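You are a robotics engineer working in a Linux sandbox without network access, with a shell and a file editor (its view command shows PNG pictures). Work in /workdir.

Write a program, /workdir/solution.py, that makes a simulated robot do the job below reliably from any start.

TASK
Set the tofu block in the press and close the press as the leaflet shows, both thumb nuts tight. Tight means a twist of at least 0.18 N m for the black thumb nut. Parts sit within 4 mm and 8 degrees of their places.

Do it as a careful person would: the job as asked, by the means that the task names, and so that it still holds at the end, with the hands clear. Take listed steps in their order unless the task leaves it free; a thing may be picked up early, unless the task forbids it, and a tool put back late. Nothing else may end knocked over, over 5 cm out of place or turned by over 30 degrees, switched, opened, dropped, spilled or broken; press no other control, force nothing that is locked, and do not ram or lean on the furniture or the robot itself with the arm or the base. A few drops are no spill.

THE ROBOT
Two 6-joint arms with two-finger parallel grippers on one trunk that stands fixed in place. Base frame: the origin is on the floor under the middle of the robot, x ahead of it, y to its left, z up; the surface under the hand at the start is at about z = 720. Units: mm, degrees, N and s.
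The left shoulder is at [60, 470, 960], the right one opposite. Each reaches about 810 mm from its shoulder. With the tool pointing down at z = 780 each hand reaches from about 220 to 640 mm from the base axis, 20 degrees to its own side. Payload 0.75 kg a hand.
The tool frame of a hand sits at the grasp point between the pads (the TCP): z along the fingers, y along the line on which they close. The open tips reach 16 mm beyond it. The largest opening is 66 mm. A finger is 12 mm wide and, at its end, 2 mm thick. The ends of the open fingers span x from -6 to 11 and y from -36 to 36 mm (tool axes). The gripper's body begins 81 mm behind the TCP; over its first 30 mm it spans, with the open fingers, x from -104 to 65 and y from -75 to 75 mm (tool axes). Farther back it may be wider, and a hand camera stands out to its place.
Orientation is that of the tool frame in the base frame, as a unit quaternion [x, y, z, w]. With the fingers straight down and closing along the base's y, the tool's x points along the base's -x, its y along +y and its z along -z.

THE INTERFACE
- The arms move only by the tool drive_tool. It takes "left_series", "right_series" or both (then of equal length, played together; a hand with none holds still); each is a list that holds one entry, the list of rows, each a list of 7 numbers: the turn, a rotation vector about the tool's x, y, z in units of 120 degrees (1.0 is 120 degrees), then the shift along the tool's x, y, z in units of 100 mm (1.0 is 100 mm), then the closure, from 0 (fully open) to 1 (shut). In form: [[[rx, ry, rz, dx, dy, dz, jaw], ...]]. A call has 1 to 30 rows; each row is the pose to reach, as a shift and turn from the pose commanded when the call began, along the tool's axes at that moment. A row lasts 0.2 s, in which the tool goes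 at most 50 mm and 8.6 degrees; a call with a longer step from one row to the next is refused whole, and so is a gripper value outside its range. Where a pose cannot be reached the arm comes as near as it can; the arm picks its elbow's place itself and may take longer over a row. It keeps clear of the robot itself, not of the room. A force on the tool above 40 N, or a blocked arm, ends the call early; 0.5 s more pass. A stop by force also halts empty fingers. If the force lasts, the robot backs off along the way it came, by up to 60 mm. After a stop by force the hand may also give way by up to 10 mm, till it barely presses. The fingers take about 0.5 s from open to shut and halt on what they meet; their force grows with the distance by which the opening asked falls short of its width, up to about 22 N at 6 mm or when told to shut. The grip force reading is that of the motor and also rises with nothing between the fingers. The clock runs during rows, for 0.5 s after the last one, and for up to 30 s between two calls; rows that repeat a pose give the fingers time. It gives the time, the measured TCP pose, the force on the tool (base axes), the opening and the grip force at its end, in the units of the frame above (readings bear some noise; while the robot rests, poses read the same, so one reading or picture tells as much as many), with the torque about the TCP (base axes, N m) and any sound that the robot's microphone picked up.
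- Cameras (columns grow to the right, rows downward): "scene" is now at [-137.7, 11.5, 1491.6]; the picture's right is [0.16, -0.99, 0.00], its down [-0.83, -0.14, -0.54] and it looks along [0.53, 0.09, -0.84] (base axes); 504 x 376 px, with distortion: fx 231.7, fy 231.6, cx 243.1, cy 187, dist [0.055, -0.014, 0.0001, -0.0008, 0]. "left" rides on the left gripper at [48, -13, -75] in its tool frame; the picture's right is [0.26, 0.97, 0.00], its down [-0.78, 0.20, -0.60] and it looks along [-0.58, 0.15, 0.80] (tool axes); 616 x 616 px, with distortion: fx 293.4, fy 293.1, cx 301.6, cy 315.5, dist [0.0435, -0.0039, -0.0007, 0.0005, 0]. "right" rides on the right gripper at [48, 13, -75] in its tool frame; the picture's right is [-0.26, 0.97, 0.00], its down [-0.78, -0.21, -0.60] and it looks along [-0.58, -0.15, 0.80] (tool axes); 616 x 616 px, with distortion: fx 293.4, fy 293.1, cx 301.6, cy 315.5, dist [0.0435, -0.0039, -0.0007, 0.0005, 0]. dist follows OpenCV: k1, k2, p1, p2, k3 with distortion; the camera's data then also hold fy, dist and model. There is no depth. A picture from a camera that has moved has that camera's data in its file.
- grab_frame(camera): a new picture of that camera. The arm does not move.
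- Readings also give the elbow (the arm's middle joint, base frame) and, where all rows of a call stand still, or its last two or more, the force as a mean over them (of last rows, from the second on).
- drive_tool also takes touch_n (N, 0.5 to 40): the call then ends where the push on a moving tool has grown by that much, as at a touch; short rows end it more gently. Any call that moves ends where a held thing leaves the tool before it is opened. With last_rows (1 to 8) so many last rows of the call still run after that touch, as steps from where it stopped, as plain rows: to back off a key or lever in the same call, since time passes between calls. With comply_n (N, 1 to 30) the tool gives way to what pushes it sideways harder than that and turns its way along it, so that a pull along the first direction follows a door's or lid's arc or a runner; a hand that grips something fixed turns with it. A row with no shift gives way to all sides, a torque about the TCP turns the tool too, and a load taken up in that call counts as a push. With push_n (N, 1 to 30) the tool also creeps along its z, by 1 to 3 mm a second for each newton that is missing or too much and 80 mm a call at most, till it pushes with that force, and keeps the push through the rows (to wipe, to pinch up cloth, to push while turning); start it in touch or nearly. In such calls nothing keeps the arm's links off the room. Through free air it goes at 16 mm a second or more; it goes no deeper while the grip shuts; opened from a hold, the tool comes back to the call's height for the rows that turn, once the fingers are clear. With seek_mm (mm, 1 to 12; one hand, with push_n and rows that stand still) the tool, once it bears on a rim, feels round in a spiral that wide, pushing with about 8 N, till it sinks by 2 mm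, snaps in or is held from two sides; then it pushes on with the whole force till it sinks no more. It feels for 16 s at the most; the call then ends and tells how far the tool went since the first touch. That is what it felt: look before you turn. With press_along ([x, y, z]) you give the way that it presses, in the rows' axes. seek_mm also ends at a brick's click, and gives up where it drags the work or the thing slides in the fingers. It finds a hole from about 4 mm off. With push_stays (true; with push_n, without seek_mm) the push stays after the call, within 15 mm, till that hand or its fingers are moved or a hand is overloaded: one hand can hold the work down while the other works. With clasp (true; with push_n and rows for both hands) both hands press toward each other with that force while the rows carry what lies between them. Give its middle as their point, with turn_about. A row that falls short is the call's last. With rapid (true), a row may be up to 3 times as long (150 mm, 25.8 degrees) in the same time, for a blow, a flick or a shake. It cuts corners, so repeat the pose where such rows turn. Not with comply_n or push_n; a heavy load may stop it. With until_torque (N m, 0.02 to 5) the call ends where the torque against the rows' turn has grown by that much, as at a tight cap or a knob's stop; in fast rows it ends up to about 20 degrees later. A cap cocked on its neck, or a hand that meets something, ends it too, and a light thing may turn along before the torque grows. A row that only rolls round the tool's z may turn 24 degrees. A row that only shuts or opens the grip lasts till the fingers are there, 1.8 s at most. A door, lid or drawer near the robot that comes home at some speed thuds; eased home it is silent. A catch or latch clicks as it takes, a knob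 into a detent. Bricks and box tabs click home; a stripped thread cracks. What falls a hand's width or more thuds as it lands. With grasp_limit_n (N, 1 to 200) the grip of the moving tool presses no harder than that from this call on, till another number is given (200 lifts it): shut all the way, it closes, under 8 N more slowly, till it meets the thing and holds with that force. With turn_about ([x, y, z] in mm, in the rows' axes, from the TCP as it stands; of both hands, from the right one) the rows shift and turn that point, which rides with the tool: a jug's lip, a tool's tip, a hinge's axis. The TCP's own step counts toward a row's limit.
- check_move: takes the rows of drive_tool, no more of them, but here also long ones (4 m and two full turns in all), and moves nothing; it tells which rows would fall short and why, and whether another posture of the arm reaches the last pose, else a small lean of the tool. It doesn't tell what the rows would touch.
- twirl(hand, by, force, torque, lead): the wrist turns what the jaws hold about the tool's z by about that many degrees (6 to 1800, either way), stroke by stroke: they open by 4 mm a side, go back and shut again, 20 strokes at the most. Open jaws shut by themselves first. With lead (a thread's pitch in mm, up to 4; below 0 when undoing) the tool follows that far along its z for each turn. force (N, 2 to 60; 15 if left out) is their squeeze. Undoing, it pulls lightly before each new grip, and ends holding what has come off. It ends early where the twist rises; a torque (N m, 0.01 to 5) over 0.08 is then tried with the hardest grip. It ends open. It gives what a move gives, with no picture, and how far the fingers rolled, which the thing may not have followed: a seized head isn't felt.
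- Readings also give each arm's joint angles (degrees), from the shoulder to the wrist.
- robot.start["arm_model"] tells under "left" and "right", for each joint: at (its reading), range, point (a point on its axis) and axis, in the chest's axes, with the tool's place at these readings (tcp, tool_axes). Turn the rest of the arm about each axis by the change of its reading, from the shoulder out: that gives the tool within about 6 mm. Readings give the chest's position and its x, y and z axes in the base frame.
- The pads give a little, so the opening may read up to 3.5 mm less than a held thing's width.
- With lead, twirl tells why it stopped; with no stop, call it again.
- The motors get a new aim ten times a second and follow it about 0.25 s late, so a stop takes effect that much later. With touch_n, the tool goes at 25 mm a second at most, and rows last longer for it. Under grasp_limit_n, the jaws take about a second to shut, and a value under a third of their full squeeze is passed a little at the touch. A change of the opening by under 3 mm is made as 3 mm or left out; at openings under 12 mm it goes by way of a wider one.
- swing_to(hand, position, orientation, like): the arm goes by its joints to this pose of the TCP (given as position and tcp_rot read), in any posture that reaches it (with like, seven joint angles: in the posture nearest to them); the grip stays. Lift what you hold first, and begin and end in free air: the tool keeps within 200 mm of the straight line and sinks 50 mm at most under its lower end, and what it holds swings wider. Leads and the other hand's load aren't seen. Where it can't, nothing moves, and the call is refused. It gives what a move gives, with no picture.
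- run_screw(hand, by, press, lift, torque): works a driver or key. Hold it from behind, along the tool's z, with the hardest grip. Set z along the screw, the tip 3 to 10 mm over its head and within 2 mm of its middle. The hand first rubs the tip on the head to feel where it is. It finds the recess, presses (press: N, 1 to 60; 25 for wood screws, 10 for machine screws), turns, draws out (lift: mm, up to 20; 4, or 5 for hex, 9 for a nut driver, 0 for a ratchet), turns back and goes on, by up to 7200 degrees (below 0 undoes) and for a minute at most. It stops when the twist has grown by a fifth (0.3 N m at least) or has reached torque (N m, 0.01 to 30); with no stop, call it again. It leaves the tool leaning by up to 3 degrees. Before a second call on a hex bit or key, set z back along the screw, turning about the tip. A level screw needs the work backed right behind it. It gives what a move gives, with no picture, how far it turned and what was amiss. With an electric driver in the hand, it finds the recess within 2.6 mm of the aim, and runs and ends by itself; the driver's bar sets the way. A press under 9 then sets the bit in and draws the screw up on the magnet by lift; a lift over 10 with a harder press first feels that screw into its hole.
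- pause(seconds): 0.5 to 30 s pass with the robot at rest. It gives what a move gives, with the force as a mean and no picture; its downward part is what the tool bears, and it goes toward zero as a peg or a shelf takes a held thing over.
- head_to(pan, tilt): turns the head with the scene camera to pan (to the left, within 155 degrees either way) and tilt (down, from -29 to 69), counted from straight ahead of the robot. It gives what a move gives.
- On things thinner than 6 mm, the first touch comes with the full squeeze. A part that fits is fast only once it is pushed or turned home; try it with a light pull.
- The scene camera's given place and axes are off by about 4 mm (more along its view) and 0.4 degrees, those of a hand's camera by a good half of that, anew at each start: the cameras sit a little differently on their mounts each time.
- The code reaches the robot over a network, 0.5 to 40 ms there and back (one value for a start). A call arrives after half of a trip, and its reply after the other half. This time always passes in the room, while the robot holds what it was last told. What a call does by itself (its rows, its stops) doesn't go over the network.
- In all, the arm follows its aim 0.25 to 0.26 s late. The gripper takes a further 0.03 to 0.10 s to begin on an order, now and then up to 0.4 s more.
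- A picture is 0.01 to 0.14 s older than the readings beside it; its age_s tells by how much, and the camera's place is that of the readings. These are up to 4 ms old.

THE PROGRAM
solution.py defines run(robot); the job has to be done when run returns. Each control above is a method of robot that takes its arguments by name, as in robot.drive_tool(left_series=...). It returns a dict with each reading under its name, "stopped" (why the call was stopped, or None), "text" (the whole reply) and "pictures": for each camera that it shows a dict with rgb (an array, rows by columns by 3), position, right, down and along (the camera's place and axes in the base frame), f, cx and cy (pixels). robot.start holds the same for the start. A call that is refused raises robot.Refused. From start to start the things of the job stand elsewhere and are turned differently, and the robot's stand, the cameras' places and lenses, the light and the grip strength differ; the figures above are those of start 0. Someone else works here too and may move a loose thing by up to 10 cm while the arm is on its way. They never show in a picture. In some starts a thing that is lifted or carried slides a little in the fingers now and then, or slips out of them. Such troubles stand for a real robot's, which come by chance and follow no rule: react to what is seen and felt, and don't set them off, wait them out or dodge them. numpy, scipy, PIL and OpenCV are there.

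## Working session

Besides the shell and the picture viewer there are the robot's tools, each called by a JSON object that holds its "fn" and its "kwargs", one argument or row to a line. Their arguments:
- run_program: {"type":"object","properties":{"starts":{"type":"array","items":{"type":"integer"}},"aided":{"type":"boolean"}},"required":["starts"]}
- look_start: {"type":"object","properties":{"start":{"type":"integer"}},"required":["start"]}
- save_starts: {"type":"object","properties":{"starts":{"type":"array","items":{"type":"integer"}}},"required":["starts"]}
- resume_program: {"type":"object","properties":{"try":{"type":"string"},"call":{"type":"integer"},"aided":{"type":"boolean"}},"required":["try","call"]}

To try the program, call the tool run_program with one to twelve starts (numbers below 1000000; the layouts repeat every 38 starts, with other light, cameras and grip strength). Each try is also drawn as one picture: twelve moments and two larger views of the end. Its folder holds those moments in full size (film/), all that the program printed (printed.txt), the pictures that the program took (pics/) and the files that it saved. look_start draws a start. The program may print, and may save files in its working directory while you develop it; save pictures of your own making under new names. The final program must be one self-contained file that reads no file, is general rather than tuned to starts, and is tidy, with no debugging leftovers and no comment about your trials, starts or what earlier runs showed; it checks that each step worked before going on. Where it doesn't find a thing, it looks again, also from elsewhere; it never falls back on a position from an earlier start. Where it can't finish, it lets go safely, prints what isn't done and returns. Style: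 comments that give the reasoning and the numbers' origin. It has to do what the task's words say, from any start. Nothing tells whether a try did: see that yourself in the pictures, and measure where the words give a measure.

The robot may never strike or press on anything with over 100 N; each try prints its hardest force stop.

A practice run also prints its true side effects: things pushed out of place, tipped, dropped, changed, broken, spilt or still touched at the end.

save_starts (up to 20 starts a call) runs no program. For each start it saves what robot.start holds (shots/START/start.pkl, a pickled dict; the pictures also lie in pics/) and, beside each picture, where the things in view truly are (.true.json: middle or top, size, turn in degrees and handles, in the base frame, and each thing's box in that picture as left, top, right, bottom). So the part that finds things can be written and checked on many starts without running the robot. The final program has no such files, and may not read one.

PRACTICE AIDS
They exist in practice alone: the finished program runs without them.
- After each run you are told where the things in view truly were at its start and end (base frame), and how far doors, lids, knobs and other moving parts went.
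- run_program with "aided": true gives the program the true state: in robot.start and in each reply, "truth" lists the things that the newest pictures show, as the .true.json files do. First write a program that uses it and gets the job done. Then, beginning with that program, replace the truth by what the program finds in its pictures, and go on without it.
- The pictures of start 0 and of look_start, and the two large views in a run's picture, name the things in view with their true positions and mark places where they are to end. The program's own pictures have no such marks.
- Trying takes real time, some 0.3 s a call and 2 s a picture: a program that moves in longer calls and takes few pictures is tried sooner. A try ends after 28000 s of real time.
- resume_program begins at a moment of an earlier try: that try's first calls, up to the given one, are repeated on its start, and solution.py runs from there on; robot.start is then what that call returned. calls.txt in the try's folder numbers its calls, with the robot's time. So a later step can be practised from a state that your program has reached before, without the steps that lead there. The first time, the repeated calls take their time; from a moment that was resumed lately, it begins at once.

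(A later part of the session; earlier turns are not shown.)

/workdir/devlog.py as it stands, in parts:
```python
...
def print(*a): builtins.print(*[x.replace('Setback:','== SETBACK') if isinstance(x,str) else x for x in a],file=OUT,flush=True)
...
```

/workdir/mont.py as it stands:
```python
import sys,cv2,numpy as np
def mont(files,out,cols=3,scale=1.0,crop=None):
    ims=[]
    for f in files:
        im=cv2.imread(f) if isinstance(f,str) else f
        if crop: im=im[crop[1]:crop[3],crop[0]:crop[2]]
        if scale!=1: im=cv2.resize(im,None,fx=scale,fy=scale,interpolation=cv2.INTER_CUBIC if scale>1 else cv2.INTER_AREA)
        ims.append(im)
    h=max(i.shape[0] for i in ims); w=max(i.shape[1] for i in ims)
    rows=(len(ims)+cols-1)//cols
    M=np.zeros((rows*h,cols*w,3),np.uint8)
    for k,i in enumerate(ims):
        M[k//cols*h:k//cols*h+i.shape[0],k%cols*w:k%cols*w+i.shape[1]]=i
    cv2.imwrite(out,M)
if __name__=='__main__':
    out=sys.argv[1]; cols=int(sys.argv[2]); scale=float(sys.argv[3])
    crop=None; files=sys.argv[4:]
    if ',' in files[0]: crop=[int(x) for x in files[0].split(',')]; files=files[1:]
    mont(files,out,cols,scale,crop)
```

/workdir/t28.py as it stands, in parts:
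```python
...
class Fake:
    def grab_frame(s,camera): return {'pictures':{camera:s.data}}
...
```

{"fn": "run_program", "kwargs": {
  "starts": [129,130,131,132,133,134,135,136,137,138,139,140]
}}

```text
start 129: the program ran to its end; ended at 846 s after 458 calls; force stops 0; side effects: none; picture: runs/046_start129/film.png
truly, at the start (base frame, mm): press basket middle [387.0, 330.0, 752.0], turned -90.0 degrees; tofu block middle [281.0, 257.0, 747.0], turned -178.0 degrees; pressing plate middle [485.0, 320.0, 743.0], turned 61.0 degrees; cross bar middle [387.0, -105.0, 745.0], turned -90.0 degrees; white collar middle [279.0, -225.0, 731.0], turned 22.0 degrees; white collar middle [265.0, 176.0, 734.0], turned -55.0 degrees; black thumb nut middle [281.0, 53.0, 740.0], turned -70.0 degrees; black thumb nut middle [301.0, -7.0, 740.0], turned 121.0 degrees; grey prep board middle [357.0, 120.0, 729.0], turned -90.0 degrees; tofu press base middle [437.0, 120.0, 782.0], turned -90.0 degrees; tofu press leaflet middle [689.0, 81.0, 853.0], turned -90.0 degrees
truly, at the end (base frame, mm): press basket middle [439.0, 117.0, 760.0], turned -92.0 degrees; tofu block middle [439.0, 117.0, 759.0], turned 89.0 degrees; pressing plate middle [439.0, 117.0, 791.0], turned 89.0 degrees; cross bar middle [438.0, 117.0, 811.0], turned -91.0 degrees; white collar middle [436.0, 42.0, 822.0], turned -160.0 degrees; black thumb nut middle [440.0, 194.0, 838.0], turned -88.0 degrees; black thumb nut middle [437.0, 42.0, 839.0], turned -66.0 degrees; black sign middle [218.0, -465.0, 762.0], turned -90.0 degrees; sign foot middle [217.0, -465.0, 731.0], turned -90.0 degrees; toothpick cup middle [217.0, -570.0, 755.0], turned 90.0 degrees; green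 napkin middle [421.0, -505.0, 738.0], its own corners [[493.0, -627.0, 721.0], [466.0, -537.0, 721.0], [360.0, -457.0, 722.0], [491.0, -521.0, 721.0]], 21% lying open; red pusher middle [292.0, 690.0, 763.0], turned -90.0 degrees; grey prep board middle [358.0, 119.0, 729.0], turned -90.0 degrees; tofu press base middle [438.0, 118.0, 782.0], turned -91.0 degrees; black wiper cage middle [312.0, 800.0, 750.0], turned -90.0 degrees
The press is closed. The nuts were tightened to 0.50 and 0.44 N m.

start 130: the program ran to its end; ended at 1036 s after 602 calls; force stops 0; side effects: none; picture: runs/046_start130/film.png
truly, at the start (base frame, mm): press basket middle [384.0, 311.0, 752.0], turned -173.0 degrees; tofu block middle [374.0, 188.0, 747.0], turned 120.0 degrees; pressing plate middle [386.0, 46.0, 743.0], turned 165.0 degrees; cross bar middle [537.0, -205.0, 745.0], turned -90.0 degrees; white collar middle [493.0, 50.0, 734.0], turned 165.0 degrees; white collar middle [429.0, -355.0, 725.0], turned -150.0 degrees; black thumb nut middle [383.0, -153.0, 740.0], turned 148.0 degrees; black thumb nut middle [482.0, -210.0, 740.0], turned 48.0 degrees; grey prep board middle [507.0, 20.0, 729.0], turned -90.0 degrees; tofu press base middle [587.0, 20.0, 782.0], turned -90.0 degrees
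truly, at the end (base frame, mm): press basket middle [445.0, 27.0, 760.0], turned -91.0 degrees; tofu block middle [444.0, 27.0, 759.0], turned -91.0 degrees; pressing plate middle [446.0, 26.0, 791.0], turned 89.0 degrees; cross bar middle [444.0, 28.0, 811.0], turned -92.0 degrees; white collar middle [446.0, 103.0, 821.0], turned -30.0 degrees; white collar middle [442.0, -48.0, 822.0], turned -166.0 degrees; black thumb nut middle [446.0, 104.0, 838.0], turned 177.0 degrees; black thumb nut middle [443.0, -48.0, 839.0], turned -100.0 degrees; black sign middle [368.0, -565.0, 762.0], turned -90.0 degrees; sign foot middle [367.0, -565.0, 731.0], turned -90.0 degrees; red pusher middle [442.0, 590.0, 763.0], turned -90.0 degrees; toothpick cup middle [367.0, -670.0, 755.0], turned 90.0 degrees; black wiper cage middle [462.0, 700.0, 750.0], turned -90.0 degrees; green napkin middle [571.0, -605.0, 738.0], its own corners [[644.0, -727.0, 721.0], [616.0, -637.0, 721.0], [510.0, -557.0, 722.0], [641.0, -621.0, 721.0]], 21% lying open
Setback: the collar is not as it was.
Setback: the collar is not as it was.
Setback: the nut is not where it was.
The press is closed. The nuts were tightened to 0.51 and 0.38 N m.

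start 131: the program ran to its end; ended at 978 s after 544 calls; force stops 0; side effects: none; picture: runs/046_start131/film.png
truly, at the start (base frame, mm): press basket middle [428.0, 197.0, 752.0], turned 85.0 degrees; tofu block middle [279.0, 208.0, 747.0], turned -5.0 degrees; pressing plate middle [308.0, 73.0, 743.0], turned -32.0 degrees; cross bar middle [437.0, -205.0, 745.0], turned -90.0 degrees; white collar middle [266.0, -57.0, 734.0], turned -18.0 degrees; white collar middle [265.0, -231.0, 734.0], turned 168.0 degrees; black thumb nut middle [298.0, -278.0, 740.0], turned 101.0 degrees; black thumb nut middle [513.0, -166.0, 740.0], turned 174.0 degrees; grey prep board middle [407.0, 20.0, 729.0], turned -90.0 degrees; tofu press base middle [487.0, 20.0, 782.0], turned -90.0 degrees; tofu press leaflet middle [729.0, -42.0, 853.0], turned -99.0 degrees
truly, at the end (base frame, mm): press basket middle [438.0, 28.0, 760.0], turned -92.0 degrees; tofu block middle [439.0, 28.0, 759.0], turned -91.0 degrees; pressing plate middle [438.0, 29.0, 791.0], turned 88.0 degrees; cross bar middle [438.0, 28.0, 811.0], turned 88.0 degrees; white collar middle [441.0, 103.0, 821.0], turned -52.0 degrees; white collar middle [436.0, -48.0, 822.0], turned 34.0 degrees; black thumb nut middle [437.0, -48.0, 839.0], turned -130.0 degrees; black thumb nut middle [441.0, 104.0, 838.0], turned -172.0 degrees; black sign middle [268.0, -565.0, 762.0], turned -90.0 degrees; red pusher middle [342.0, 590.0, 763.0], turned -90.0 degrees; sign foot middle [267.0, -565.0, 731.0], turned -90.0 degrees; toothpick cup middle [267.0, -670.0, 755.0], turned 90.0 degrees; green napkin middle [471.0, -605.0, 738.0], its own corners [[543.0, -727.0, 721.0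], [516.0, -637.0, 721.0], [410.0, -557.0, 722.0], [541.0, -621.0, 721.0]], 21% lying open; black wiper cage middle [362.0, 700.0, 750.0], turned -90.0 degrees; cone strainer middle [497.0, 690.0, 756.0], turned -90.0 degrees
Setback: the plate is not as it was.
The press is closed. The nuts were tightened to 0.43 and 0.42 N m.

start 132: the program ran to its end; ended at 969 s after 545 calls; force stops 0; side effects: none; picture: runs/046_start132/film.png
truly, at the start (base frame, mm): press basket middle [474.0, 321.0, 752.0], turned 123.0 degrees; tofu block middle [309.0, 250.0, 747.0], turned -24.0 degrees; pressing plate middle [287.0, 94.0, 743.0], turned -136.0 degrees; cross bar middle [437.0, -155.0, 745.0], turned -90.0 degrees; white collar middle [279.0, 4.0, 734.0], turned -57.0 degrees; white collar middle [388.0, 138.0, 734.0], turned 99.0 degrees; black thumb nut middle [497.0, -87.0, 740.0], turned 95.0 degrees; black thumb nut middle [518.0, -164.0, 740.0], turned 62.0 degrees; grey prep board middle [407.0, 70.0, 729.0], turned -90.0 degrees; tofu press base middle [487.0, 70.0, 782.0], turned -90.0 degrees; red pusher middle [342.0, 640.0, 763.0], turned -90.0 degrees; tofu press leaflet middle [722.0, 87.0, 853.0], turned -81.0 degrees
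truly, at the end (base frame, mm): press basket middle [426.0, 54.0, 760.0], turned 89.0 degrees; tofu block middle [425.0, 54.0, 759.0], turned -91.0 degrees; pressing plate middle [425.0, 53.0, 791.0], turned -91.0 degrees; cross bar middle [425.0, 53.0, 811.0], turned -92.0 degrees; white collar middle [423.0, -23.0, 822.0], turned 134.0 degrees; white collar middle [426.0, 129.0, 821.0], turned 92.0 degrees; black thumb nut middle [427.0, 129.0, 838.0], turned 125.0 degrees; black thumb nut middle [424.0, -23.0, 839.0], turned -121.0 degrees; black sign middle [268.0, -515.0, 762.0], turned -90.0 degrees; sign foot middle [267.0, -515.0, 731.0], turned -90.0 degrees; toothpick cup middle [267.0, -620.0, 755.0], turned 90.0 degrees; red pusher middle [342.0, 640.0, 763.0], turned -90.0 degrees; green napkin middle [471.0, -555.0, 738.0], its own corners [[543.0, -677.0, 721.0], [516.0, -587.0, 721.0], [410.0, -507.0, 722.0], [541.0, -571.0, 721.0]], 21% lying open; black wiper cage middle [362.0, 750.0, 750.0], turned -90.0 degrees; cone strainer middle [497.0, 740.0, 756.0], turned -90.0 degrees
The press is closed. The nuts were tightened to 0.39 and 0.34 N m.

start 133: the program ran to its end; ended at 944 s after 536 calls; force stops 0; side effects: none; picture: runs/046_start133/film.png
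truly, at the start (base frame, mm): press basket middle [515.0, 247.0, 752.0], turned -47.0 degrees; tofu block middle [337.0, 264.0, 747.0], turned -136.0 degrees; pressing plate middle [285.0, 102.0, 743.0], turned 177.0 degrees; cross bar middle [437.0, -155.0, 745.0], turned -90.0 degrees; white collar middle [375.0, -218.0, 734.0], turned 110.0 degrees; white collar middle [276.0, -21.0, 734.0], turned 90.0 degrees; black thumb nut middle [533.0, -126.0, 740.0], turned 14.0 degrees; black thumb nut middle [272.0, 30.0, 740.0], turned 178.0 degrees; grey prep board middle [407.0, 70.0, 729.0], turned -90.0 degrees; tofu press base middle [487.0, 70.0, 782.0], turned -90.0 degrees; tofu press leaflet middle [727.0, 101.0, 853.0], turned -93.0 degrees
truly, at the end (base frame, mm): press basket middle [412.0, 54.0, 760.0], turned 88.0 degrees; tofu block middle [413.0, 55.0, 759.0], turned 88.0 degrees; pressing plate middle [413.0, 53.0, 791.0], turned 88.0 degrees; cross bar middle [411.0, 53.0, 811.0], turned -92.0 degrees; white collar middle [408.0, -22.0, 822.0], turned 94.0 degrees; white collar middle [414.0, 129.0, 821.0], turned -174.0 degrees; black thumb nut middle [409.0, -22.0, 839.0], turned -74.0 degrees; black thumb nut middle [414.0, 130.0, 838.0], turned 126.0 degrees; black sign middle [268.0, -515.0, 762.0], turned -90.0 degrees; sign foot middle [267.0, -515.0, 731.0], turned -90.0 degrees; toothpick cup middle [267.0, -620.0, 755.0], turned 90.0 degrees; red pusher middle [342.0, 640.0, 763.0], turned -90.0 degrees; green napkin middle [471.0, -555.0, 738.0], its own corners [[544.0, -677.0, 721.0], [516.0, -587.0, 721.0], [410.0, -507.0, 722.0], [541.0, -571.0, 721.0]], 21% lying open; black wiper cage middle [362.0, 750.0, 750.0], turned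 -90.0 degrees; cone strainer middle [497.0, 740.0, 756.0], turned -90.0 degrees
Setback: the basket is not as it was.
The press is closed. The nuts were tightened to 0.40 and 0.43 N m.

start 134: the program ran to its end; ended at 930 s after 529 calls; force stops 0; side effects: none; picture: runs/046_start134/film.png
truly, at the start (base frame, mm): press basket middle [481.0, 321.0, 752.0], turned 171.0 degrees; tofu block middle [292.0, 342.0, 747.0], turned -76.0 degrees; pressing plate middle [276.0, 192.0, 743.0], turned -122.0 degrees; cross bar middle [437.0, -155.0, 745.0], turned -90.0 degrees; white collar middle [293.0, 48.0, 734.0], turned 96.0 degrees; white collar middle [366.0, -12.0, 734.0], turned -18.0 degrees; black thumb nut middle [496.0, -234.0, 740.0], turned -84.0 degrees; black thumb nut middle [261.0, -41.0, 740.0], turned 47.0 degrees; tofu press base middle [487.0, 70.0, 782.0], turned -90.0 degrees; grey prep board middle [407.0, 70.0, 729.0], turned -90.0 degrees; tofu press leaflet middle [719.0, 5.0, 853.0], turned -88.0 degrees
truly, at the end (base frame, mm): press basket middle [414.0, 53.0, 760.0], turned 90.0 degrees; tofu block middle [414.0, 53.0, 759.0], turned -90.0 degrees; pressing plate middle [413.0, 54.0, 791.0], turned -90.0 degrees; cross bar middle [413.0, 53.0, 811.0], turned -90.0 degrees; white collar middle [413.0, -23.0, 822.0], turned 70.0 degrees; white collar middle [412.0, 128.0, 822.0], turned 129.0 degrees; black thumb nut middle [414.0, -24.0, 839.0], turned -71.0 degrees; black thumb nut middle [413.0, 128.0, 838.0], turned 44.0 degrees; black sign middle [268.0, -515.0, 762.0], turned -90.0 degrees; sign foot middle [267.0, -515.0, 731.0], turned -90.0 degrees; toothpick cup middle [267.0, -620.0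, 755.0], turned 90.0 degrees; red pusher middle [342.0, 640.0, 763.0], turned -90.0 degrees; green napkin middle [471.0, -555.0, 738.0], its own corners [[544.0, -677.0, 721.0], [516.0, -587.0, 721.0], [410.0, -507.0, 722.0], [541.0, -571.0, 721.0]], 21% lying open; black wiper cage middle [362.0, 750.0, 750.0], turned -90.0 degrees; cone strainer middle [497.0, 740.0, 756.0], turned -90.0 degrees
Setback: the collar is not as it was.
The press is closed. The nuts were tightened to 0.42 and 0.38 N m.

start 135: the program ran to its end; ended at 1352 s after 660 calls; force stops 0; side effects: none; picture: runs/046_start135/film.png
truly, at the start (base frame, mm): press basket middle [510.0, 209.0, 752.0], turned -49.0 degrees; tofu block middle [386.0, 322.0, 747.0], turned -122.0 degrees; pressing plate middle [350.0, 80.0, 743.0], turned -172.0 degrees; cross bar middle [437.0, -205.0, 745.0], turned -90.0 degrees; white collar middle [285.0, -147.0, 734.0], turned -139.0 degrees; white collar middle [380.0, -93.0, 734.0], turned 150.0 degrees; black thumb nut middle [306.0, -284.0, 740.0], turned 64.0 degrees; black thumb nut middle [265.0, -216.0, 740.0], turned -104.0 degrees; grey prep board middle [407.0, 20.0, 729.0], turned -90.0 degrees; tofu press base middle [487.0, 20.0, 782.0], turned -90.0 degrees
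truly, at the end (base frame, mm): press basket middle [436.0, 33.0, 760.0], turned -95.0 degrees; tofu block middle [437.0, 33.0, 759.0], turned 85.0 degrees; pressing plate middle [436.0, 33.0, 791.0], turned 86.0 degrees; cross bar middle [435.0, 34.0, 811.0], turned 86.0 degrees; white collar middle [429.0, -42.0, 823.0], turned -132.0 degrees; white collar middle [440.0, 109.0, 821.0], turned 119.0 degrees; black thumb nut middle [429.0, -42.0, 839.0], turned 15.0 degrees; black thumb nut middle [441.0, 109.0, 838.0], turned 10.0 degrees; black sign middle [268.0, -565.0, 762.0], turned -90.0 degrees; red pusher middle [342.0, 590.0, 763.0], turned -90.0 degrees; sign foot middle [267.0, -565.0, 731.0], turned -90.0 degrees; toothpick cup middle [267.0, -670.0, 755.0], turned 90.0 degrees; green napkin middle [471.0, -605.0, 738.0], its own corners [[543.0, -727.0, 721.0], [516.0, -637.0, 721.0], [410.0, -557.0, 722.0], [541.0, -621.0, 721.0]], 21% lying open; black wiper cage middle [362.0, 700.0, 750.0], turned -90.0 degrees; cone strainer middle [497.0, 690.0, 756.0], turned -90.0 degrees
Setback: the left arm was stopped in row 5 (left hand): the held thing left the tool; the commanded pose is now the measured one.
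Setback: the fingers have missed the nut.
Setback: the fingers have missed the nut.
Setback: the fingers have missed the nut.
Setback: the nut is not as it was.
The press is closed. The nuts were tightened to 0.43 and 0.73 N m.

start 136: the program ran to its end; ended at 1024 s after 542 calls; force stops 0; side effects: none; picture: runs/046_start136/film.png
truly, at the start (base frame, mm): press basket middle [515.0, 230.0, 752.0], turned -94.0 degrees; tofu block middle [408.0, 234.0, 747.0], turned -176.0 degrees; pressing plate middle [428.0, 62.0, 743.0], turned -98.0 degrees; cross bar middle [487.0, -205.0, 745.0], turned -90.0 degrees; white collar middle [574.0, -228.0, 734.0], turned 0.0 degrees; white collar middle [368.0, 166.0, 734.0], turned -40.0 degrees; black thumb nut middle [309.0, 102.0, 740.0], turned -69.0 degrees; black thumb nut middle [306.0, -90.0, 740.0], turned 96.0 degrees; grey prep board middle [457.0, 20.0, 729.0], turned -90.0 degrees; tofu press base middle [537.0, 20.0, 782.0], turned -90.0 degrees; red pusher middle [392.0, 590.0, 763.0], turned -90.0 degrees
truly, at the end (base frame, mm): press basket middle [442.0, 28.0, 760.0], turned -91.0 degrees; tofu block middle [441.0, 28.0, 759.0], turned -91.0 degrees; pressing plate middle [442.0, 29.0, 791.0], turned -91.0 degrees; cross bar middle [441.0, 29.0, 811.0], turned 89.0 degrees; white collar middle [440.0, -47.0, 822.0], turned -84.0 degrees; white collar middle [444.0, 104.0, 822.0], turned -5.0 degrees; black thumb nut middle [444.0, 105.0, 838.0], turned -104.0 degrees; black thumb nut middle [440.0, -47.0, 839.0], turned -150.0 degrees; black sign middle [318.0, -565.0, 762.0], turned -90.0 degrees; sign foot middle [317.0, -565.0, 731.0], turned -90.0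 degrees; red pusher middle [392.0, 590.0, 763.0], turned -90.0 degrees; toothpick cup middle [317.0, -670.0, 755.0], turned 90.0 degrees; black wiper cage middle [412.0, 700.0, 750.0], turned -90.0 degrees; green napkin middle [521.0, -605.0, 738.0], its own corners [[593.0, -727.0, 721.0], [566.0, -637.0, 721.0], [460.0, -557.0, 722.0], [591.0, -621.0, 721.0]], 21% lying open; cone strainer middle [547.0, 690.0, 756.0], turned -90.0 degrees
Setback: the basket is not as it was.
The press is closed. The nuts were tightened to 0.38 and 0.35 N m.

start 137: the program ran to its end; ended at 1028 s after 558 calls; force stops 0; side effects: none; picture: runs/046_start137/film.png
truly, at the start (base frame, mm): press basket middle [494.0, 199.0, 752.0], turned -101.0 degrees; tofu block middle [364.0, 244.0, 747.0], turned 30.0 degrees; pressing plate middle [359.0, 68.0, 743.0], turned -17.0 degrees; cross bar middle [437.0, -205.0, 745.0], turned -90.0 degrees; white collar middle [268.0, 108.0, 734.0], turned -24.0 degrees; white collar middle [394.0, -48.0, 734.0], turned -117.0 degrees; black thumb nut middle [378.0, -126.0, 740.0], turned -120.0 degrees; black thumb nut middle [256.0, -2.0, 740.0], turned -48.0 degrees; grey prep board middle [407.0, 20.0, 729.0], turned -90.0 degrees; tofu press base middle [487.0, 20.0, 782.0], turned -90.0 degrees; red pusher middle [342.0, 590.0, 763.0], turned -90.0 degrees; tofu press leaflet middle [745.0, 47.0, 853.0], turned -89.0 degrees
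truly, at the end (base frame, mm): press basket middle [439.0, 29.0, 760.0], turned -90.0 degrees; tofu block middle [438.0, 29.0, 759.0], turned 90.0 degrees; pressing plate middle [438.0, 28.0, 791.0], turned 90.0 degrees; cross bar middle [439.0, 29.0, 811.0], turned 89.0 degrees; white collar middle [440.0, 105.0, 821.0], turned -52.0 degrees; white collar middle [437.0, -46.0, 823.0], turned 165.0 degrees; black thumb nut middle [439.0, -46.0, 839.0], turned 16.0 degrees; black thumb nut middle [440.0, 106.0, 838.0], turned 157.0 degrees; black sign middle [268.0, -565.0, 762.0], turned -90.0 degrees; red pusher middle [342.0, 590.0, 763.0], turned -90.0 degrees; sign foot middle [267.0, -565.0, 731.0], turned -90.0 degrees; toothpick cup middle [267.0, -670.0, 755.0], turned 90.0 degrees; green napkin middle [471.0, -605.0, 738.0], its own corners [[543.0, -727.0, 721.0], [516.0, -637.0, 721.0], [410.0, -557.0, 722.0], [541.0, -621.0, 721.0]], 21% lying open; black wiper cage middle [362.0, 700.0, 750.0], turned -90.0 degrees; cone strainer middle [497.0, 690.0, 756.0], turned -90.0 degrees
Setback: the basket is not as it was.
Setback: the fingers have missed the tofu.
The press is closed. The nuts were tightened to 0.47 and 0.35 N m.

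start 138: the program ran to its end; ended at 968 s after 548 calls; force stops 0; side effects: none; picture: runs/046_start138/film.png
truly, at the start (base frame, mm): press basket middle [543.0, 291.0, 752.0], turned 9.0 degrees; tofu block middle [371.0, 202.0, 747.0], turned -139.0 degrees; pressing plate middle [369.0, 52.0, 743.0], turned -111.0 degrees; cross bar middle [487.0, -205.0, 745.0], turned -90.0 degrees; white collar middle [327.0, -221.0, 734.0], turned -80.0 degrees; white collar middle [318.0, -359.0, 725.0], turned -27.0 degrees; black thumb nut middle [550.0, -220.0, 740.0], turned -146.0 degrees; black thumb nut middle [318.0, -51.0, 740.0], turned -3.0 degrees; grey prep board middle [457.0, 20.0, 729.0], turned -90.0 degrees; tofu press base middle [537.0, 20.0, 782.0], turned -90.0 degrees
truly, at the end (base frame, mm): press basket middle [442.0, 26.0, 760.0], turned -91.0 degrees; tofu block middle [443.0, 26.0, 759.0], turned 89.0 degrees; pressing plate middle [442.0, 26.0, 791.0], turned 89.0 degrees; cross bar middle [441.0, 27.0, 811.0], turned 89.0 degrees; white collar middle [442.0, 102.0, 821.0], turned 146.0 degrees; white collar middle [439.0, -49.0, 822.0], turned -130.0 degrees; black thumb nut middle [440.0, -49.0, 839.0], turned 26.0 degrees; black thumb nut middle [443.0, 103.0, 838.0], turned -128.0 degrees; black sign middle [318.0, -565.0, 762.0], turned -90.0 degrees; sign foot middle [317.0, -565.0, 731.0], turned -90.0 degrees; red pusher middle [392.0, 590.0, 763.0], turned -90.0 degrees; toothpick cup middle [317.0, -670.0, 755.0], turned 90.0 degrees; black wiper cage middle [412.0, 700.0, 750.0], turned -90.0 degrees; green napkin middle [521.0, -605.0, 738.0], its own corners [[593.0, -727.0, 721.0],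 [566.0, -637.0, 721.0], [460.0, -557.0, 722.0], [591.0, -621.0, 721.0]], 21% lying open; cone strainer middle [547.0, 690.0, 756.0], turned -90.0 degrees
Setback: the left arm was stopped in row 5 (left hand): the held thing left the tool; the commanded pose is now the measured one.
Setback: the collar is not as it was.
The press is closed. The nuts were tightened to 0.34 and 0.41 N m.

start 139: the program ran to its end; ended at 1003 s after 546 calls; force stops 0; side effects: none; picture: runs/046_start139/film.png
truly, at the start (base frame, mm): press basket middle [479.0, 245.0, 752.0], turned 30.0 degrees; tofu block middle [282.0, 270.0, 747.0], turned 145.0 degrees; pressing plate middle [322.0, 139.0, 743.0], turned 170.0 degrees; cross bar middle [437.0, -205.0, 745.0], turned -90.0 degrees; white collar middle [407.0, 156.0, 734.0], turned -122.0 degrees; white collar middle [255.0, -186.0, 734.0], turned 22.0 degrees; black thumb nut middle [263.0, -83.0, 740.0], turned -20.0 degrees; black thumb nut middle [397.0, -40.0, 740.0], turned 90.0 degrees; grey prep board middle [407.0, 20.0, 729.0], turned -90.0 degrees; tofu press base middle [487.0, 20.0, 782.0], turned -90.0 degrees; tofu press leaflet middle [712.0, 104.0, 853.0], turned -84.0 degrees; red pusher middle [342.0, 590.0, 763.0], turned -90.0 degrees
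truly, at the end (base frame, mm): press basket middle [441.0, 28.0, 760.0], turned 88.0 degrees; tofu block middle [441.0, 28.0, 759.0], turned -92.0 degrees; pressing plate middle [442.0, 27.0, 791.0], turned 88.0 degrees; cross bar middle [441.0, 27.0, 811.0], turned 87.0 degrees; white collar middle [444.0, 102.0, 822.0], turned 34.0 degrees; white collar middle [437.0, -49.0, 822.0], turned 36.0 degrees; black thumb nut middle [444.0, 103.0, 838.0], turned -42.0 degrees; black thumb nut middle [438.0, -49.0, 839.0], turned -155.0 degrees; black sign middle [268.0, -565.0, 762.0], turned -90.0 degrees; red pusher middle [342.0, 590.0, 763.0], turned -90.0 degrees; sign foot middle [267.0, -565.0, 731.0], turned -90.0 degrees; toothpick cup middle [267.0, -670.0, 755.0], turned 90.0 degrees; green napkin middle [471.0, -605.0, 738.0], its own corners [[543.0, -727.0, 721.0], [516.0, -637.0, 721.0], [410.0, -557.0, 722.0], [541.0, -621.0, 721.0]], 21% lying open; black wiper cage middle [362.0, 700.0, 750.0], turned -90.0 degrees; cone strainer middle [497.0, 690.0, 756.0], turned -90.0 degrees
The press is closed. The nuts were tightened to 0.44 and 0.35 N m.

start 140: the program ran to its end; ended at 1084 s after 604 calls; force stops 0; side effects: none; picture: runs/046_start140/film.png
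truly, at the start (base frame, mm): press basket middle [561.0, 310.0, 752.0], turned -83.0 degrees; tofu block middle [386.0, 302.0, 747.0], turned 14.0 degrees; pressing plate middle [384.0, 98.0, 743.0], turned -55.0 degrees; cross bar middle [537.0, -205.0, 745.0], turned -90.0 degrees; white collar middle [484.0, 113.0, 734.0], turned -64.0 degrees; white collar middle [362.0, -122.0, 734.0], turned 98.0 degrees; black thumb nut middle [382.0, -40.0, 740.0], turned 115.0 degrees; black thumb nut middle [481.0, -200.0, 740.0], turned 79.0 degrees; red pusher middle [442.0, 590.0, 763.0], turned -90.0 degrees; grey prep board middle [507.0, 20.0, 729.0], turned -90.0 degrees
truly, at the end (base frame, mm): press basket middle [416.0, 99.0, 760.0], turned 86.0 degrees; tofu block middle [415.0, 99.0, 759.0], turned -94.0 degrees; pressing plate middle [416.0, 99.0, 791.0], turned 86.0 degrees; cross bar middle [416.0, 100.0, 811.0], turned -94.0 degrees; black thumb nut middle [420.0, 174.0, 839.0], turned -121.0 degrees; black thumb nut middle [410.0, 23.0, 838.0], turned 12.0 degrees; black sign middle [368.0, -565.0, 762.0], turned -90.0 degrees; sign foot middle [367.0, -565.0, 731.0], turned -90.0 degrees; red pusher middle [442.0, 590.0, 763.0], turned -90.0 degrees; toothpick cup middle [367.0, -670.0, 755.0], turned 90.0 degrees; black wiper cage middle [462.0, 700.0, 750.0], turned -90.0 degrees; green napkin middle [571.0, -605.0, 738.0], its own corners [[643.0, -727.0, 721.0], [616.0, -637.0, 721.0], [510.0, -557.0, 722.0], [641.0, -621.0, 721.0]], 21% lying open; tofu press base middle [415.0, 99.0, 782.0], turned -94.0 degrees
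Setback: the left arm was stopped in row 16 (left hand): the held thing left the tool; the commanded pose is now the measured one.
Setback: the basket is not as it was.
The press is closed. The nuts were tightened to 0.40 and 0.46 N m.
```

```bash
cd /workdir; for s in 140 135 137; do echo == $s; ls runs/046_start$s/pics/*.png | sed 's/.*\///;s/.png//;s/_left/l/;s/_right/r/' | tr '\n' ' '; echo; grep -il "crack\|thud" runs/046_start$s/* 2>/dev/null; done; ls runs/046_start140/film
```

```text
== 140
000l 000r 000_scene 004_scene 007l 009l 010l 013l 015l 018l 022r 024r 025r 028r 030r 033r 037l 040l 045l 048l 050l 053l 055l 058l 060l 065l 068l 071l 076l 078l 081l 083l 085l 090l 092l 096l 105l 114l 117l 129l 131l 135l 143l 146l 149l 153l 156l 158l 160l 162l 165l 167l 169l 173l 177l 179l 183l 185l 188l 190l 192l 194l 197l 199l 203l 207l 210l 214l 216l 218l 221l 223l 225l 227l 231l 237r 240r 244r 246r 248r 251r 253r 255r 257r 259r 261r 263r 267r 270r 273r 277r 279r 281r 283r 285r 287r 290r 294r 298l 301l 305l 308l 310l 312l 314l 316l 318l 322l 327r 330r 334r 336r 338r 340r 343r 345r 349r 354l 357l 362l 364l 366l 368l 373l 378r 381r 385r 387r 389r 391r 393r 395r 397r 399r 404r 409l 411l 415l 417l 419l 422l 427l 431l 440l 450l 458l 467l 476l 484l 488l 499l 508l 516l 525l 534l 557l 593l 605l 609l 625l 639l 650l 
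== 135
000l 000r 000_scene 004_scene 008l 009l 012l 015l 017l 020l 024r 025r 027r 030r 032r 035r 039l 043l 048l 051l 053l 055l 058l 060l 062l 067l 071r 075r 087r 091l 094l 099l 101l 104l 106l 109l 111l 113l 118l 123l 125l 129l 132l 134l 136l 138l 141l 143l 145l 147l 150l 154l 156l 160l 164l 166l 168l 171l 173l 175l 177l 179l 184l 188r 192r 196r 198r 200r 202r 205r 207r 209r 212r 216r 220r 223r 227r 229r 231r 233r 236r 238r 240r 244r 247r 251r 255r 257r 259r 261r 263r 266r 268r 272r 275r 278r 283r 285r 287r 289r 291r 293r 295r 301r 304r 306r 310r 312r 315r 317r 319r 323r 327l 331l 336l 338l 344l 353_scene 355r 358l 362l 368l 376l 379l 386l 394_scene 396r 399l 402l 409l 417_scene 419r 422l 425l 429l 431l 433l 436l 438l 443l 446l 449l 459l 462l 465l 469l 472l 474l 479l 483l 486l 490l 492l 494l 496l 498l 500l 505l 511r 520r 528r 538r 547r 556r 564r 569l 581l 592l 600l 612l 623l 638l 675l 697l 702r 711r 
== 137
000l 000r 000_scene 004_scene 007l 008l 011l 014l 016l 019l 023r 024r 026r 029r 031r 034r 040r 043r 048r 051r 053r 056r 058r 060r 065r 069r 073r 078r 080r 083r 085r 088r 093r 098l 102l 112l 114l 118l 127l 130l 133l 137l 140l 142l 144l 147l 149l 151l 153l 158l 161l 163l 168l 170l 172l 174l 176l 179l 181l 183l 185l 190l 192l 194l 202l 211r 215r 219r 221r 223r 225r 227r 230r 232r 234r 238r 242r 245r 249r 251r 253r 255r 257r 260r 262r 264r 268r 270r 274r 278r 280r 282r 284r 286r 288r 290r 292r 297r 300l 303l 308l 310l 313l 315l 317l 319l 321l 325l 330r 333r 338r 340r 342r 344r 346r 352r 356l 359l 364l 366l 368l 371l 373l 375l 380l 385r 395r 404r 412r 423r 432r 441r 446l 455l 464l 472l 482l 491l 511l 547l 565l 570r 590r 604r 
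00_0s.png
01_35s.png
02_79s.png
03_114s.png
04_171s.png
05_214s.png
06_337s.png
07_433s.png
08_613s.png
09_757s.png
10_984s.png
11_1084s.png
```

View /workdir/runs/046_start140/film.png

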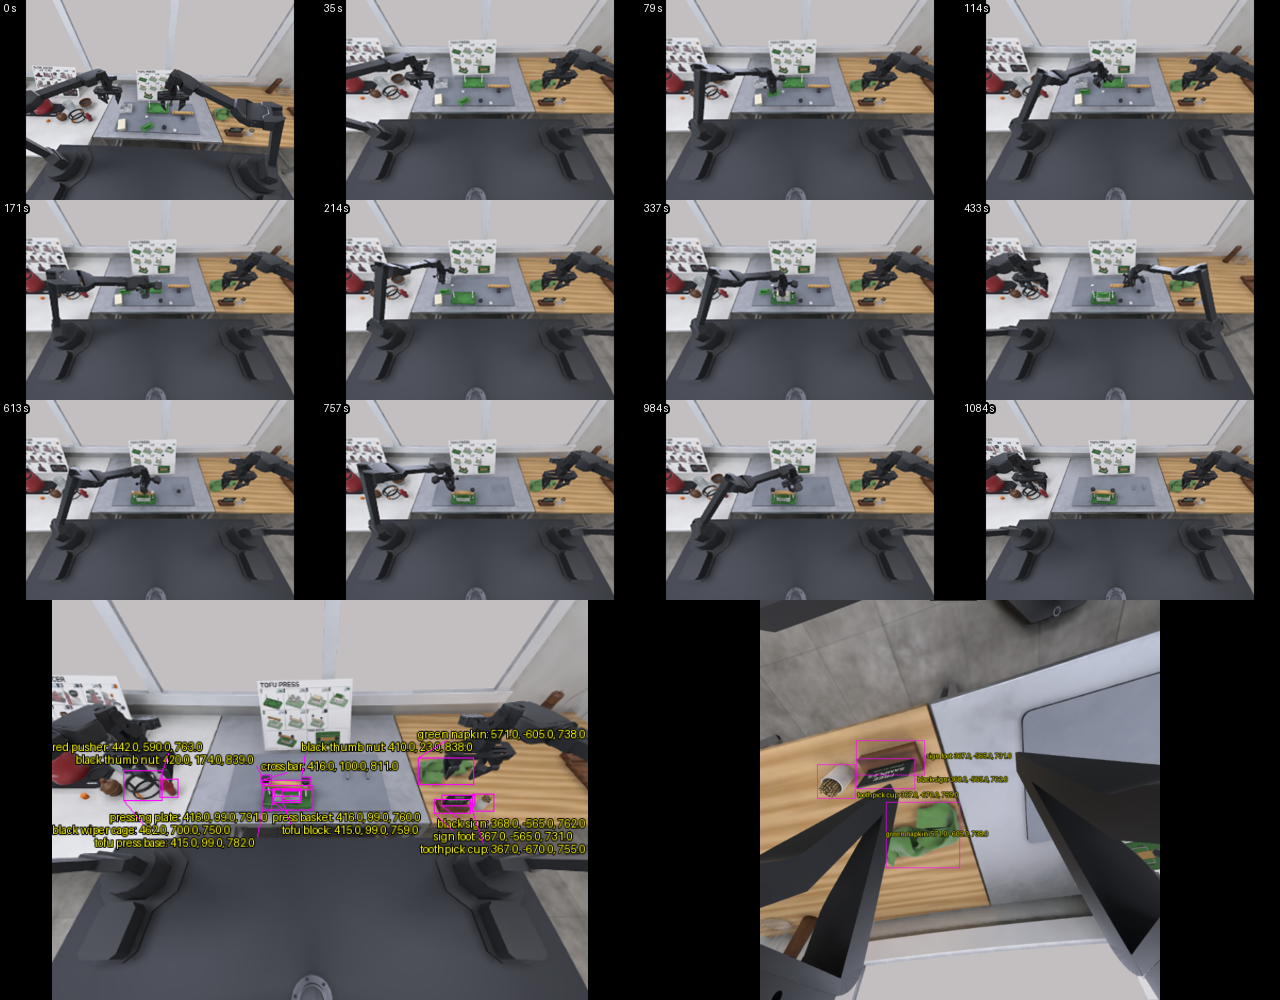

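```bash
cd /workdir; P=runs/046_start140/pics; Q=runs/046_start137/pics; python mont.py v/b.png 4 0.7 $P/322_left.png $P/349_right.png $P/609_left.png $P/650_left.png $(for n in 163 185 190 192 194 202; do echo $Q/${n}_left.png; done) $Q/158_left.png $Q/161_left.png; P=runs/046_start135/pics; python mont.py v/a.png 5 0.56 $(for n in 327 331 336 338 344 358 362 368 376 379 386 399 402 409 422 425 429 431 443 446; do echo $P/${n}_left.png; done)
```

```text
(no output)
```

View /workdir/v/b.png

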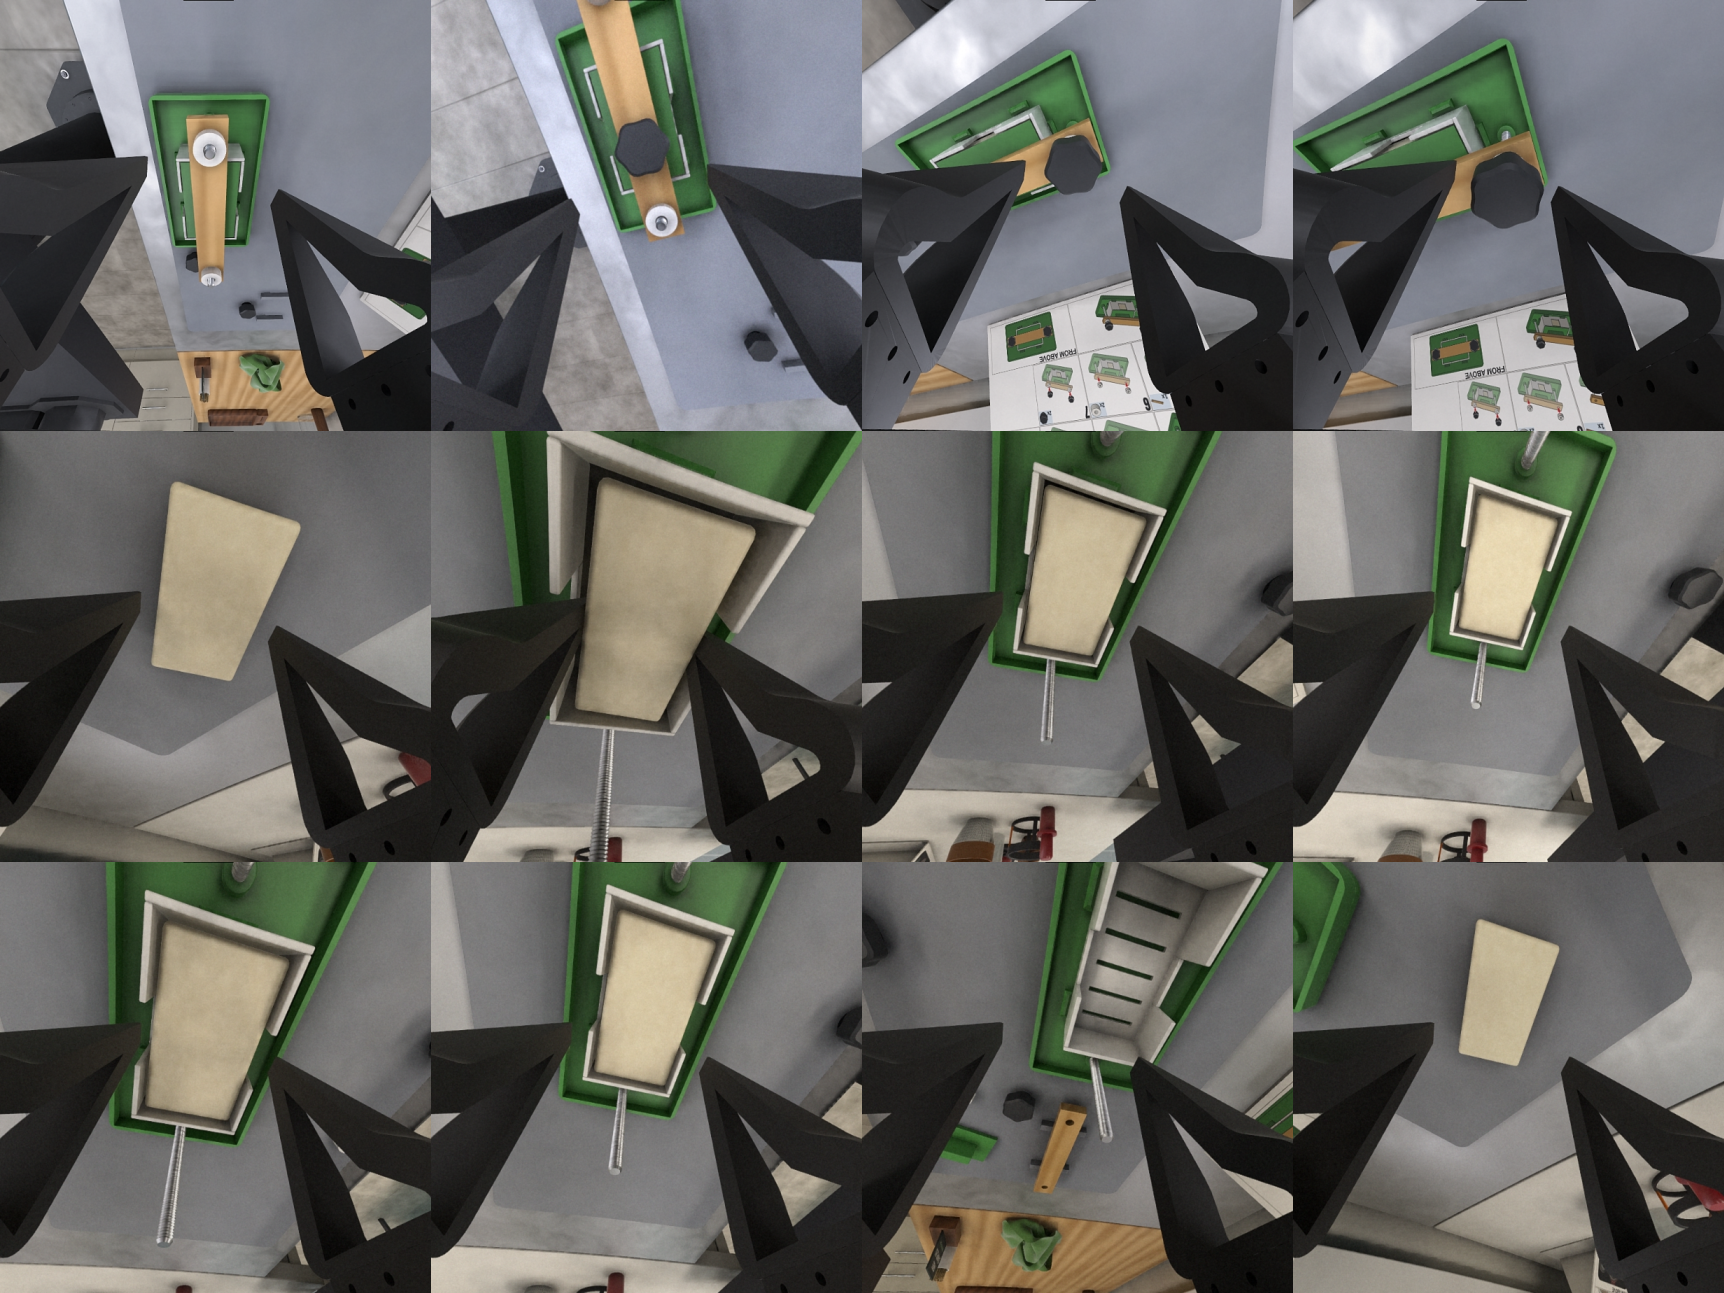

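View /workdir/v/a.png

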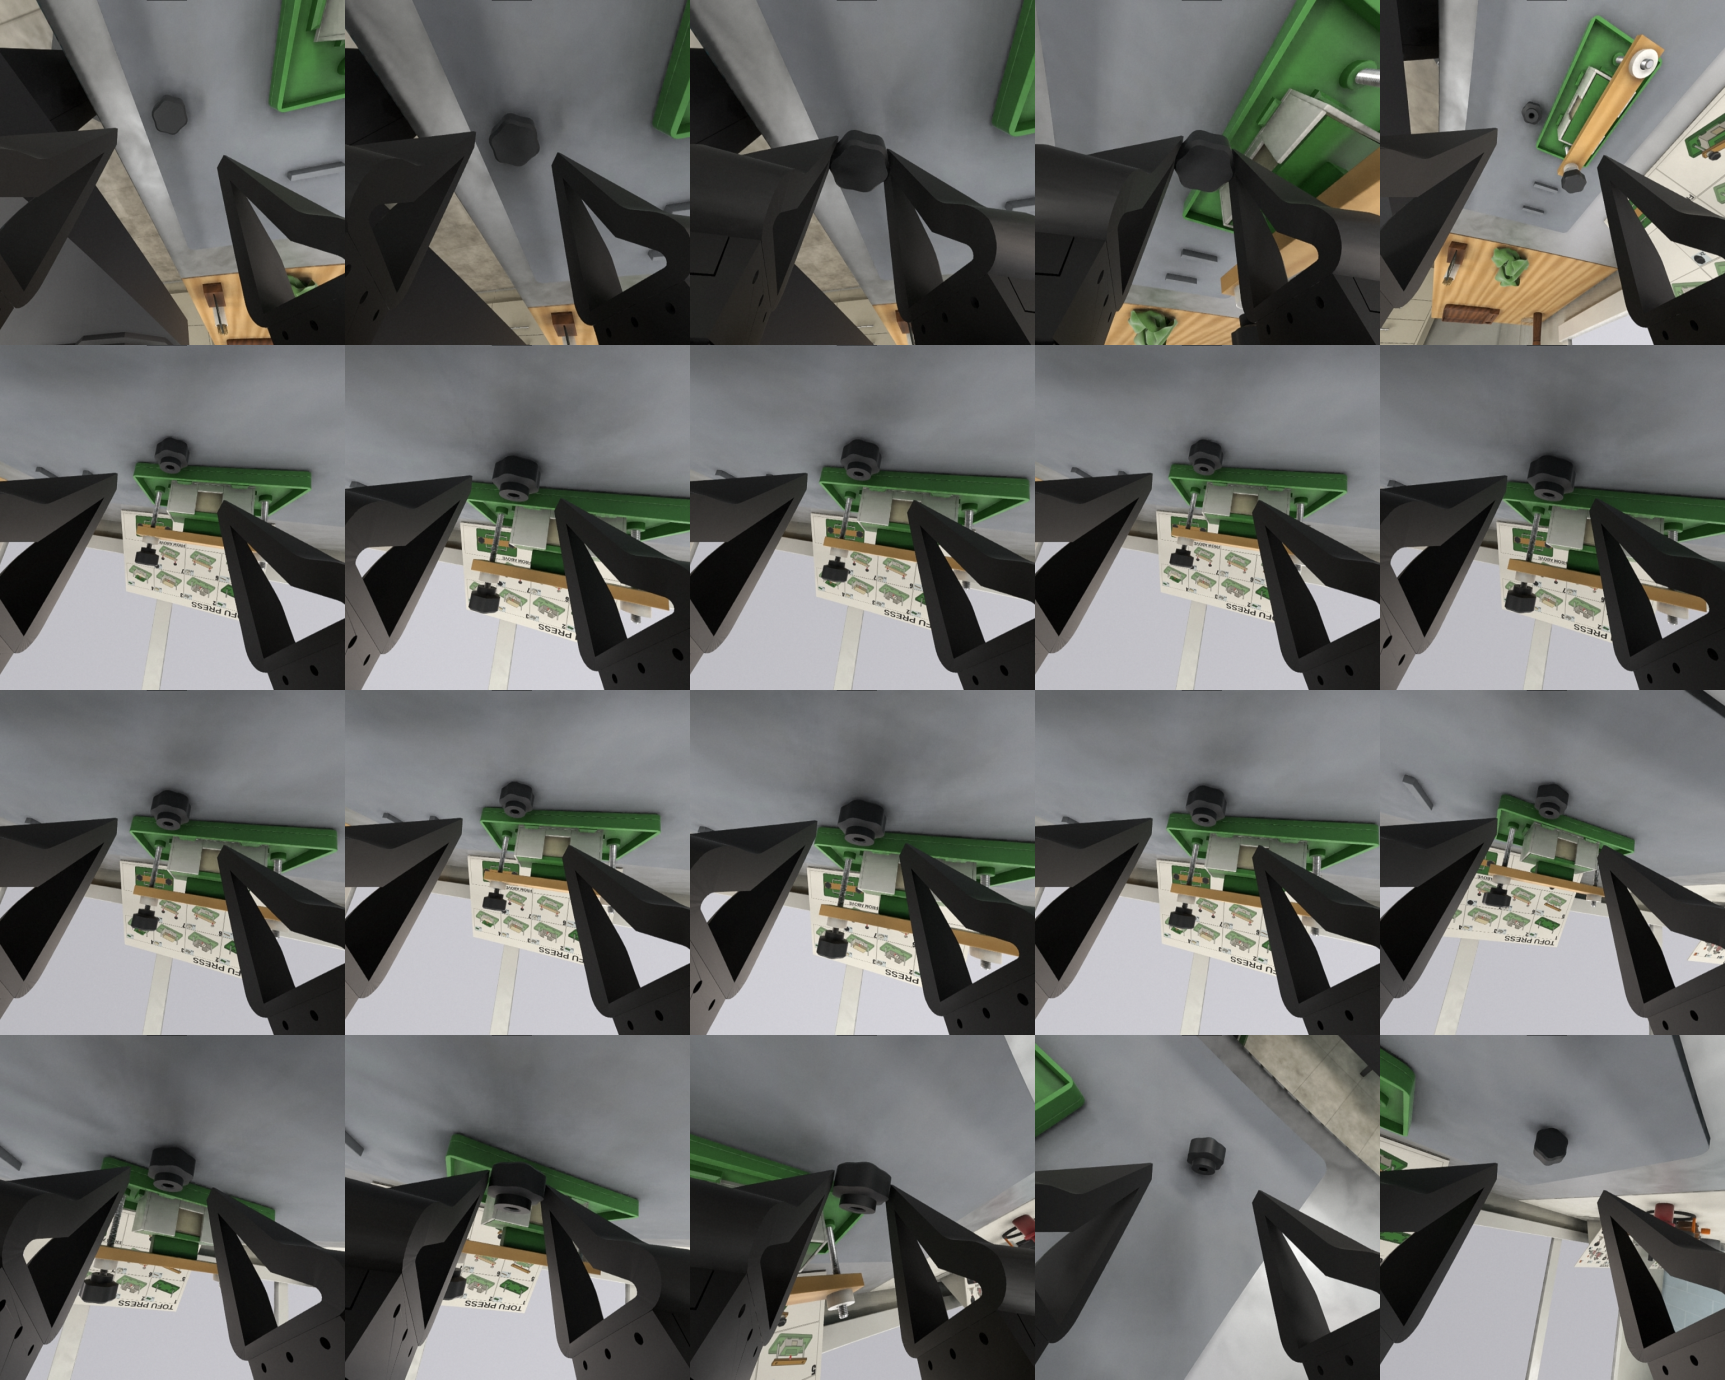

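```bash
cd /workdir; python - <<'E'
import glob
L=[l.split() for l in open('runs/046_start135/calls.txt')]
pics=sorted(p.split('/')[-1][:-4] for p in glob.glob('runs/046_start135/pics/*.png'))[3:]
k=0
for l in L:
    tag=''
    if l[-1]=='grab_frame': tag=pics[k]; k+=1
    if l[0].isdigit() and 305<=int(l[0])<=385: print(' '.join(l),tag)
E
```

```text
305 566.6 s swing_to 
306 567.5 s drive_tool 
307 568.2 s swing_to 
308 569.1 s drive_tool 
309 573.7 s drive_tool 
310 574.4 s drive_tool 
311 575.5 s drive_tool 
312 575.5 s grab_frame 353_scene
313 580.0 s drive_tool 
314 580.0 s grab_frame 355_right
315 585.4 s drive_tool 
316 589.3 s drive_tool 
317 589.3 s grab_frame 358_left
318 605.9 s drive_tool 
319 607.6 s drive_tool 
320 607.7 s grab_frame 362_left
321 628.6 s drive_tool 
322 629.9 s drive_tool 
323 631.0 s drive_tool 
324 632.6 s drive_tool 
325 633.7 s drive_tool 
326 633.7 s grab_frame 368_left
327 653.8 s drive_tool 
328 654.5 s swing_to 
329 655.5 s drive_tool 
330 656.2 s swing_to 
331 657.1 s drive_tool 
332 659.8 s drive_tool 
333 659.8 s grab_frame 376_left
334 678.6 s drive_tool 
335 680.3 s drive_tool 
336 680.3 s grab_frame 379_left
337 701.7 s drive_tool 
338 702.9 s drive_tool 
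339 704.0 s drive_tool 
340 705.5 s drive_tool 
341 706.6 s drive_tool 
342 706.6 s grab_frame 386_left
343 727.0 s drive_tool 
344 727.7 s swing_to 
345 728.6 s drive_tool 
346 729.4 s swing_to 
347 730.3 s drive_tool 
348 734.0 s drive_tool 
349 735.1 s drive_tool 
350 735.2 s grab_frame 394_scene
351 739.6 s drive_tool 
352 739.6 s grab_frame 396_right
353 745.0 s drive_tool 
354 748.9 s drive_tool 
355 749.0 s grab_frame 399_left
356 752.2 s drive_tool 
357 754.2 s drive_tool 
358 754.2 s grab_frame 402_left
359 775.5 s drive_tool 
360 777.2 s drive_tool 
361 778.3 s drive_tool 
362 779.8 s drive_tool 
363 781.0 s drive_tool 
364 781.0 s grab_frame 409_left
365 801.8 s drive_tool 
366 802.5 s swing_to 
367 803.5 s drive_tool 
368 804.2 s swing_to 
369 805.1 s drive_tool 
370 808.9 s drive_tool 
371 810.0 s drive_tool 
372 810.0 s grab_frame 417_scene
373 814.4 s drive_tool 
374 814.4 s grab_frame 419_right
375 820.2 s drive_tool 
376 824.5 s drive_tool 
377 824.5 s grab_frame 422_left
378 828.9 s drive_tool 
379 830.6 s drive_tool 
380 830.6 s grab_frame 425_left
381 835.3 s drive_tool 
382 836.9 s drive_tool 
383 838.5 s drive_tool 
384 838.5 s grab_frame 429_left
385 845.0 s drive_tool 
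```

```bash
cd /workdir; cat > solution.py <<'E'
def run(robot):
    print(robot.start['text'][:1500])
    robot.grab_frame(camera='left')
E
```

```text
(no output)
```

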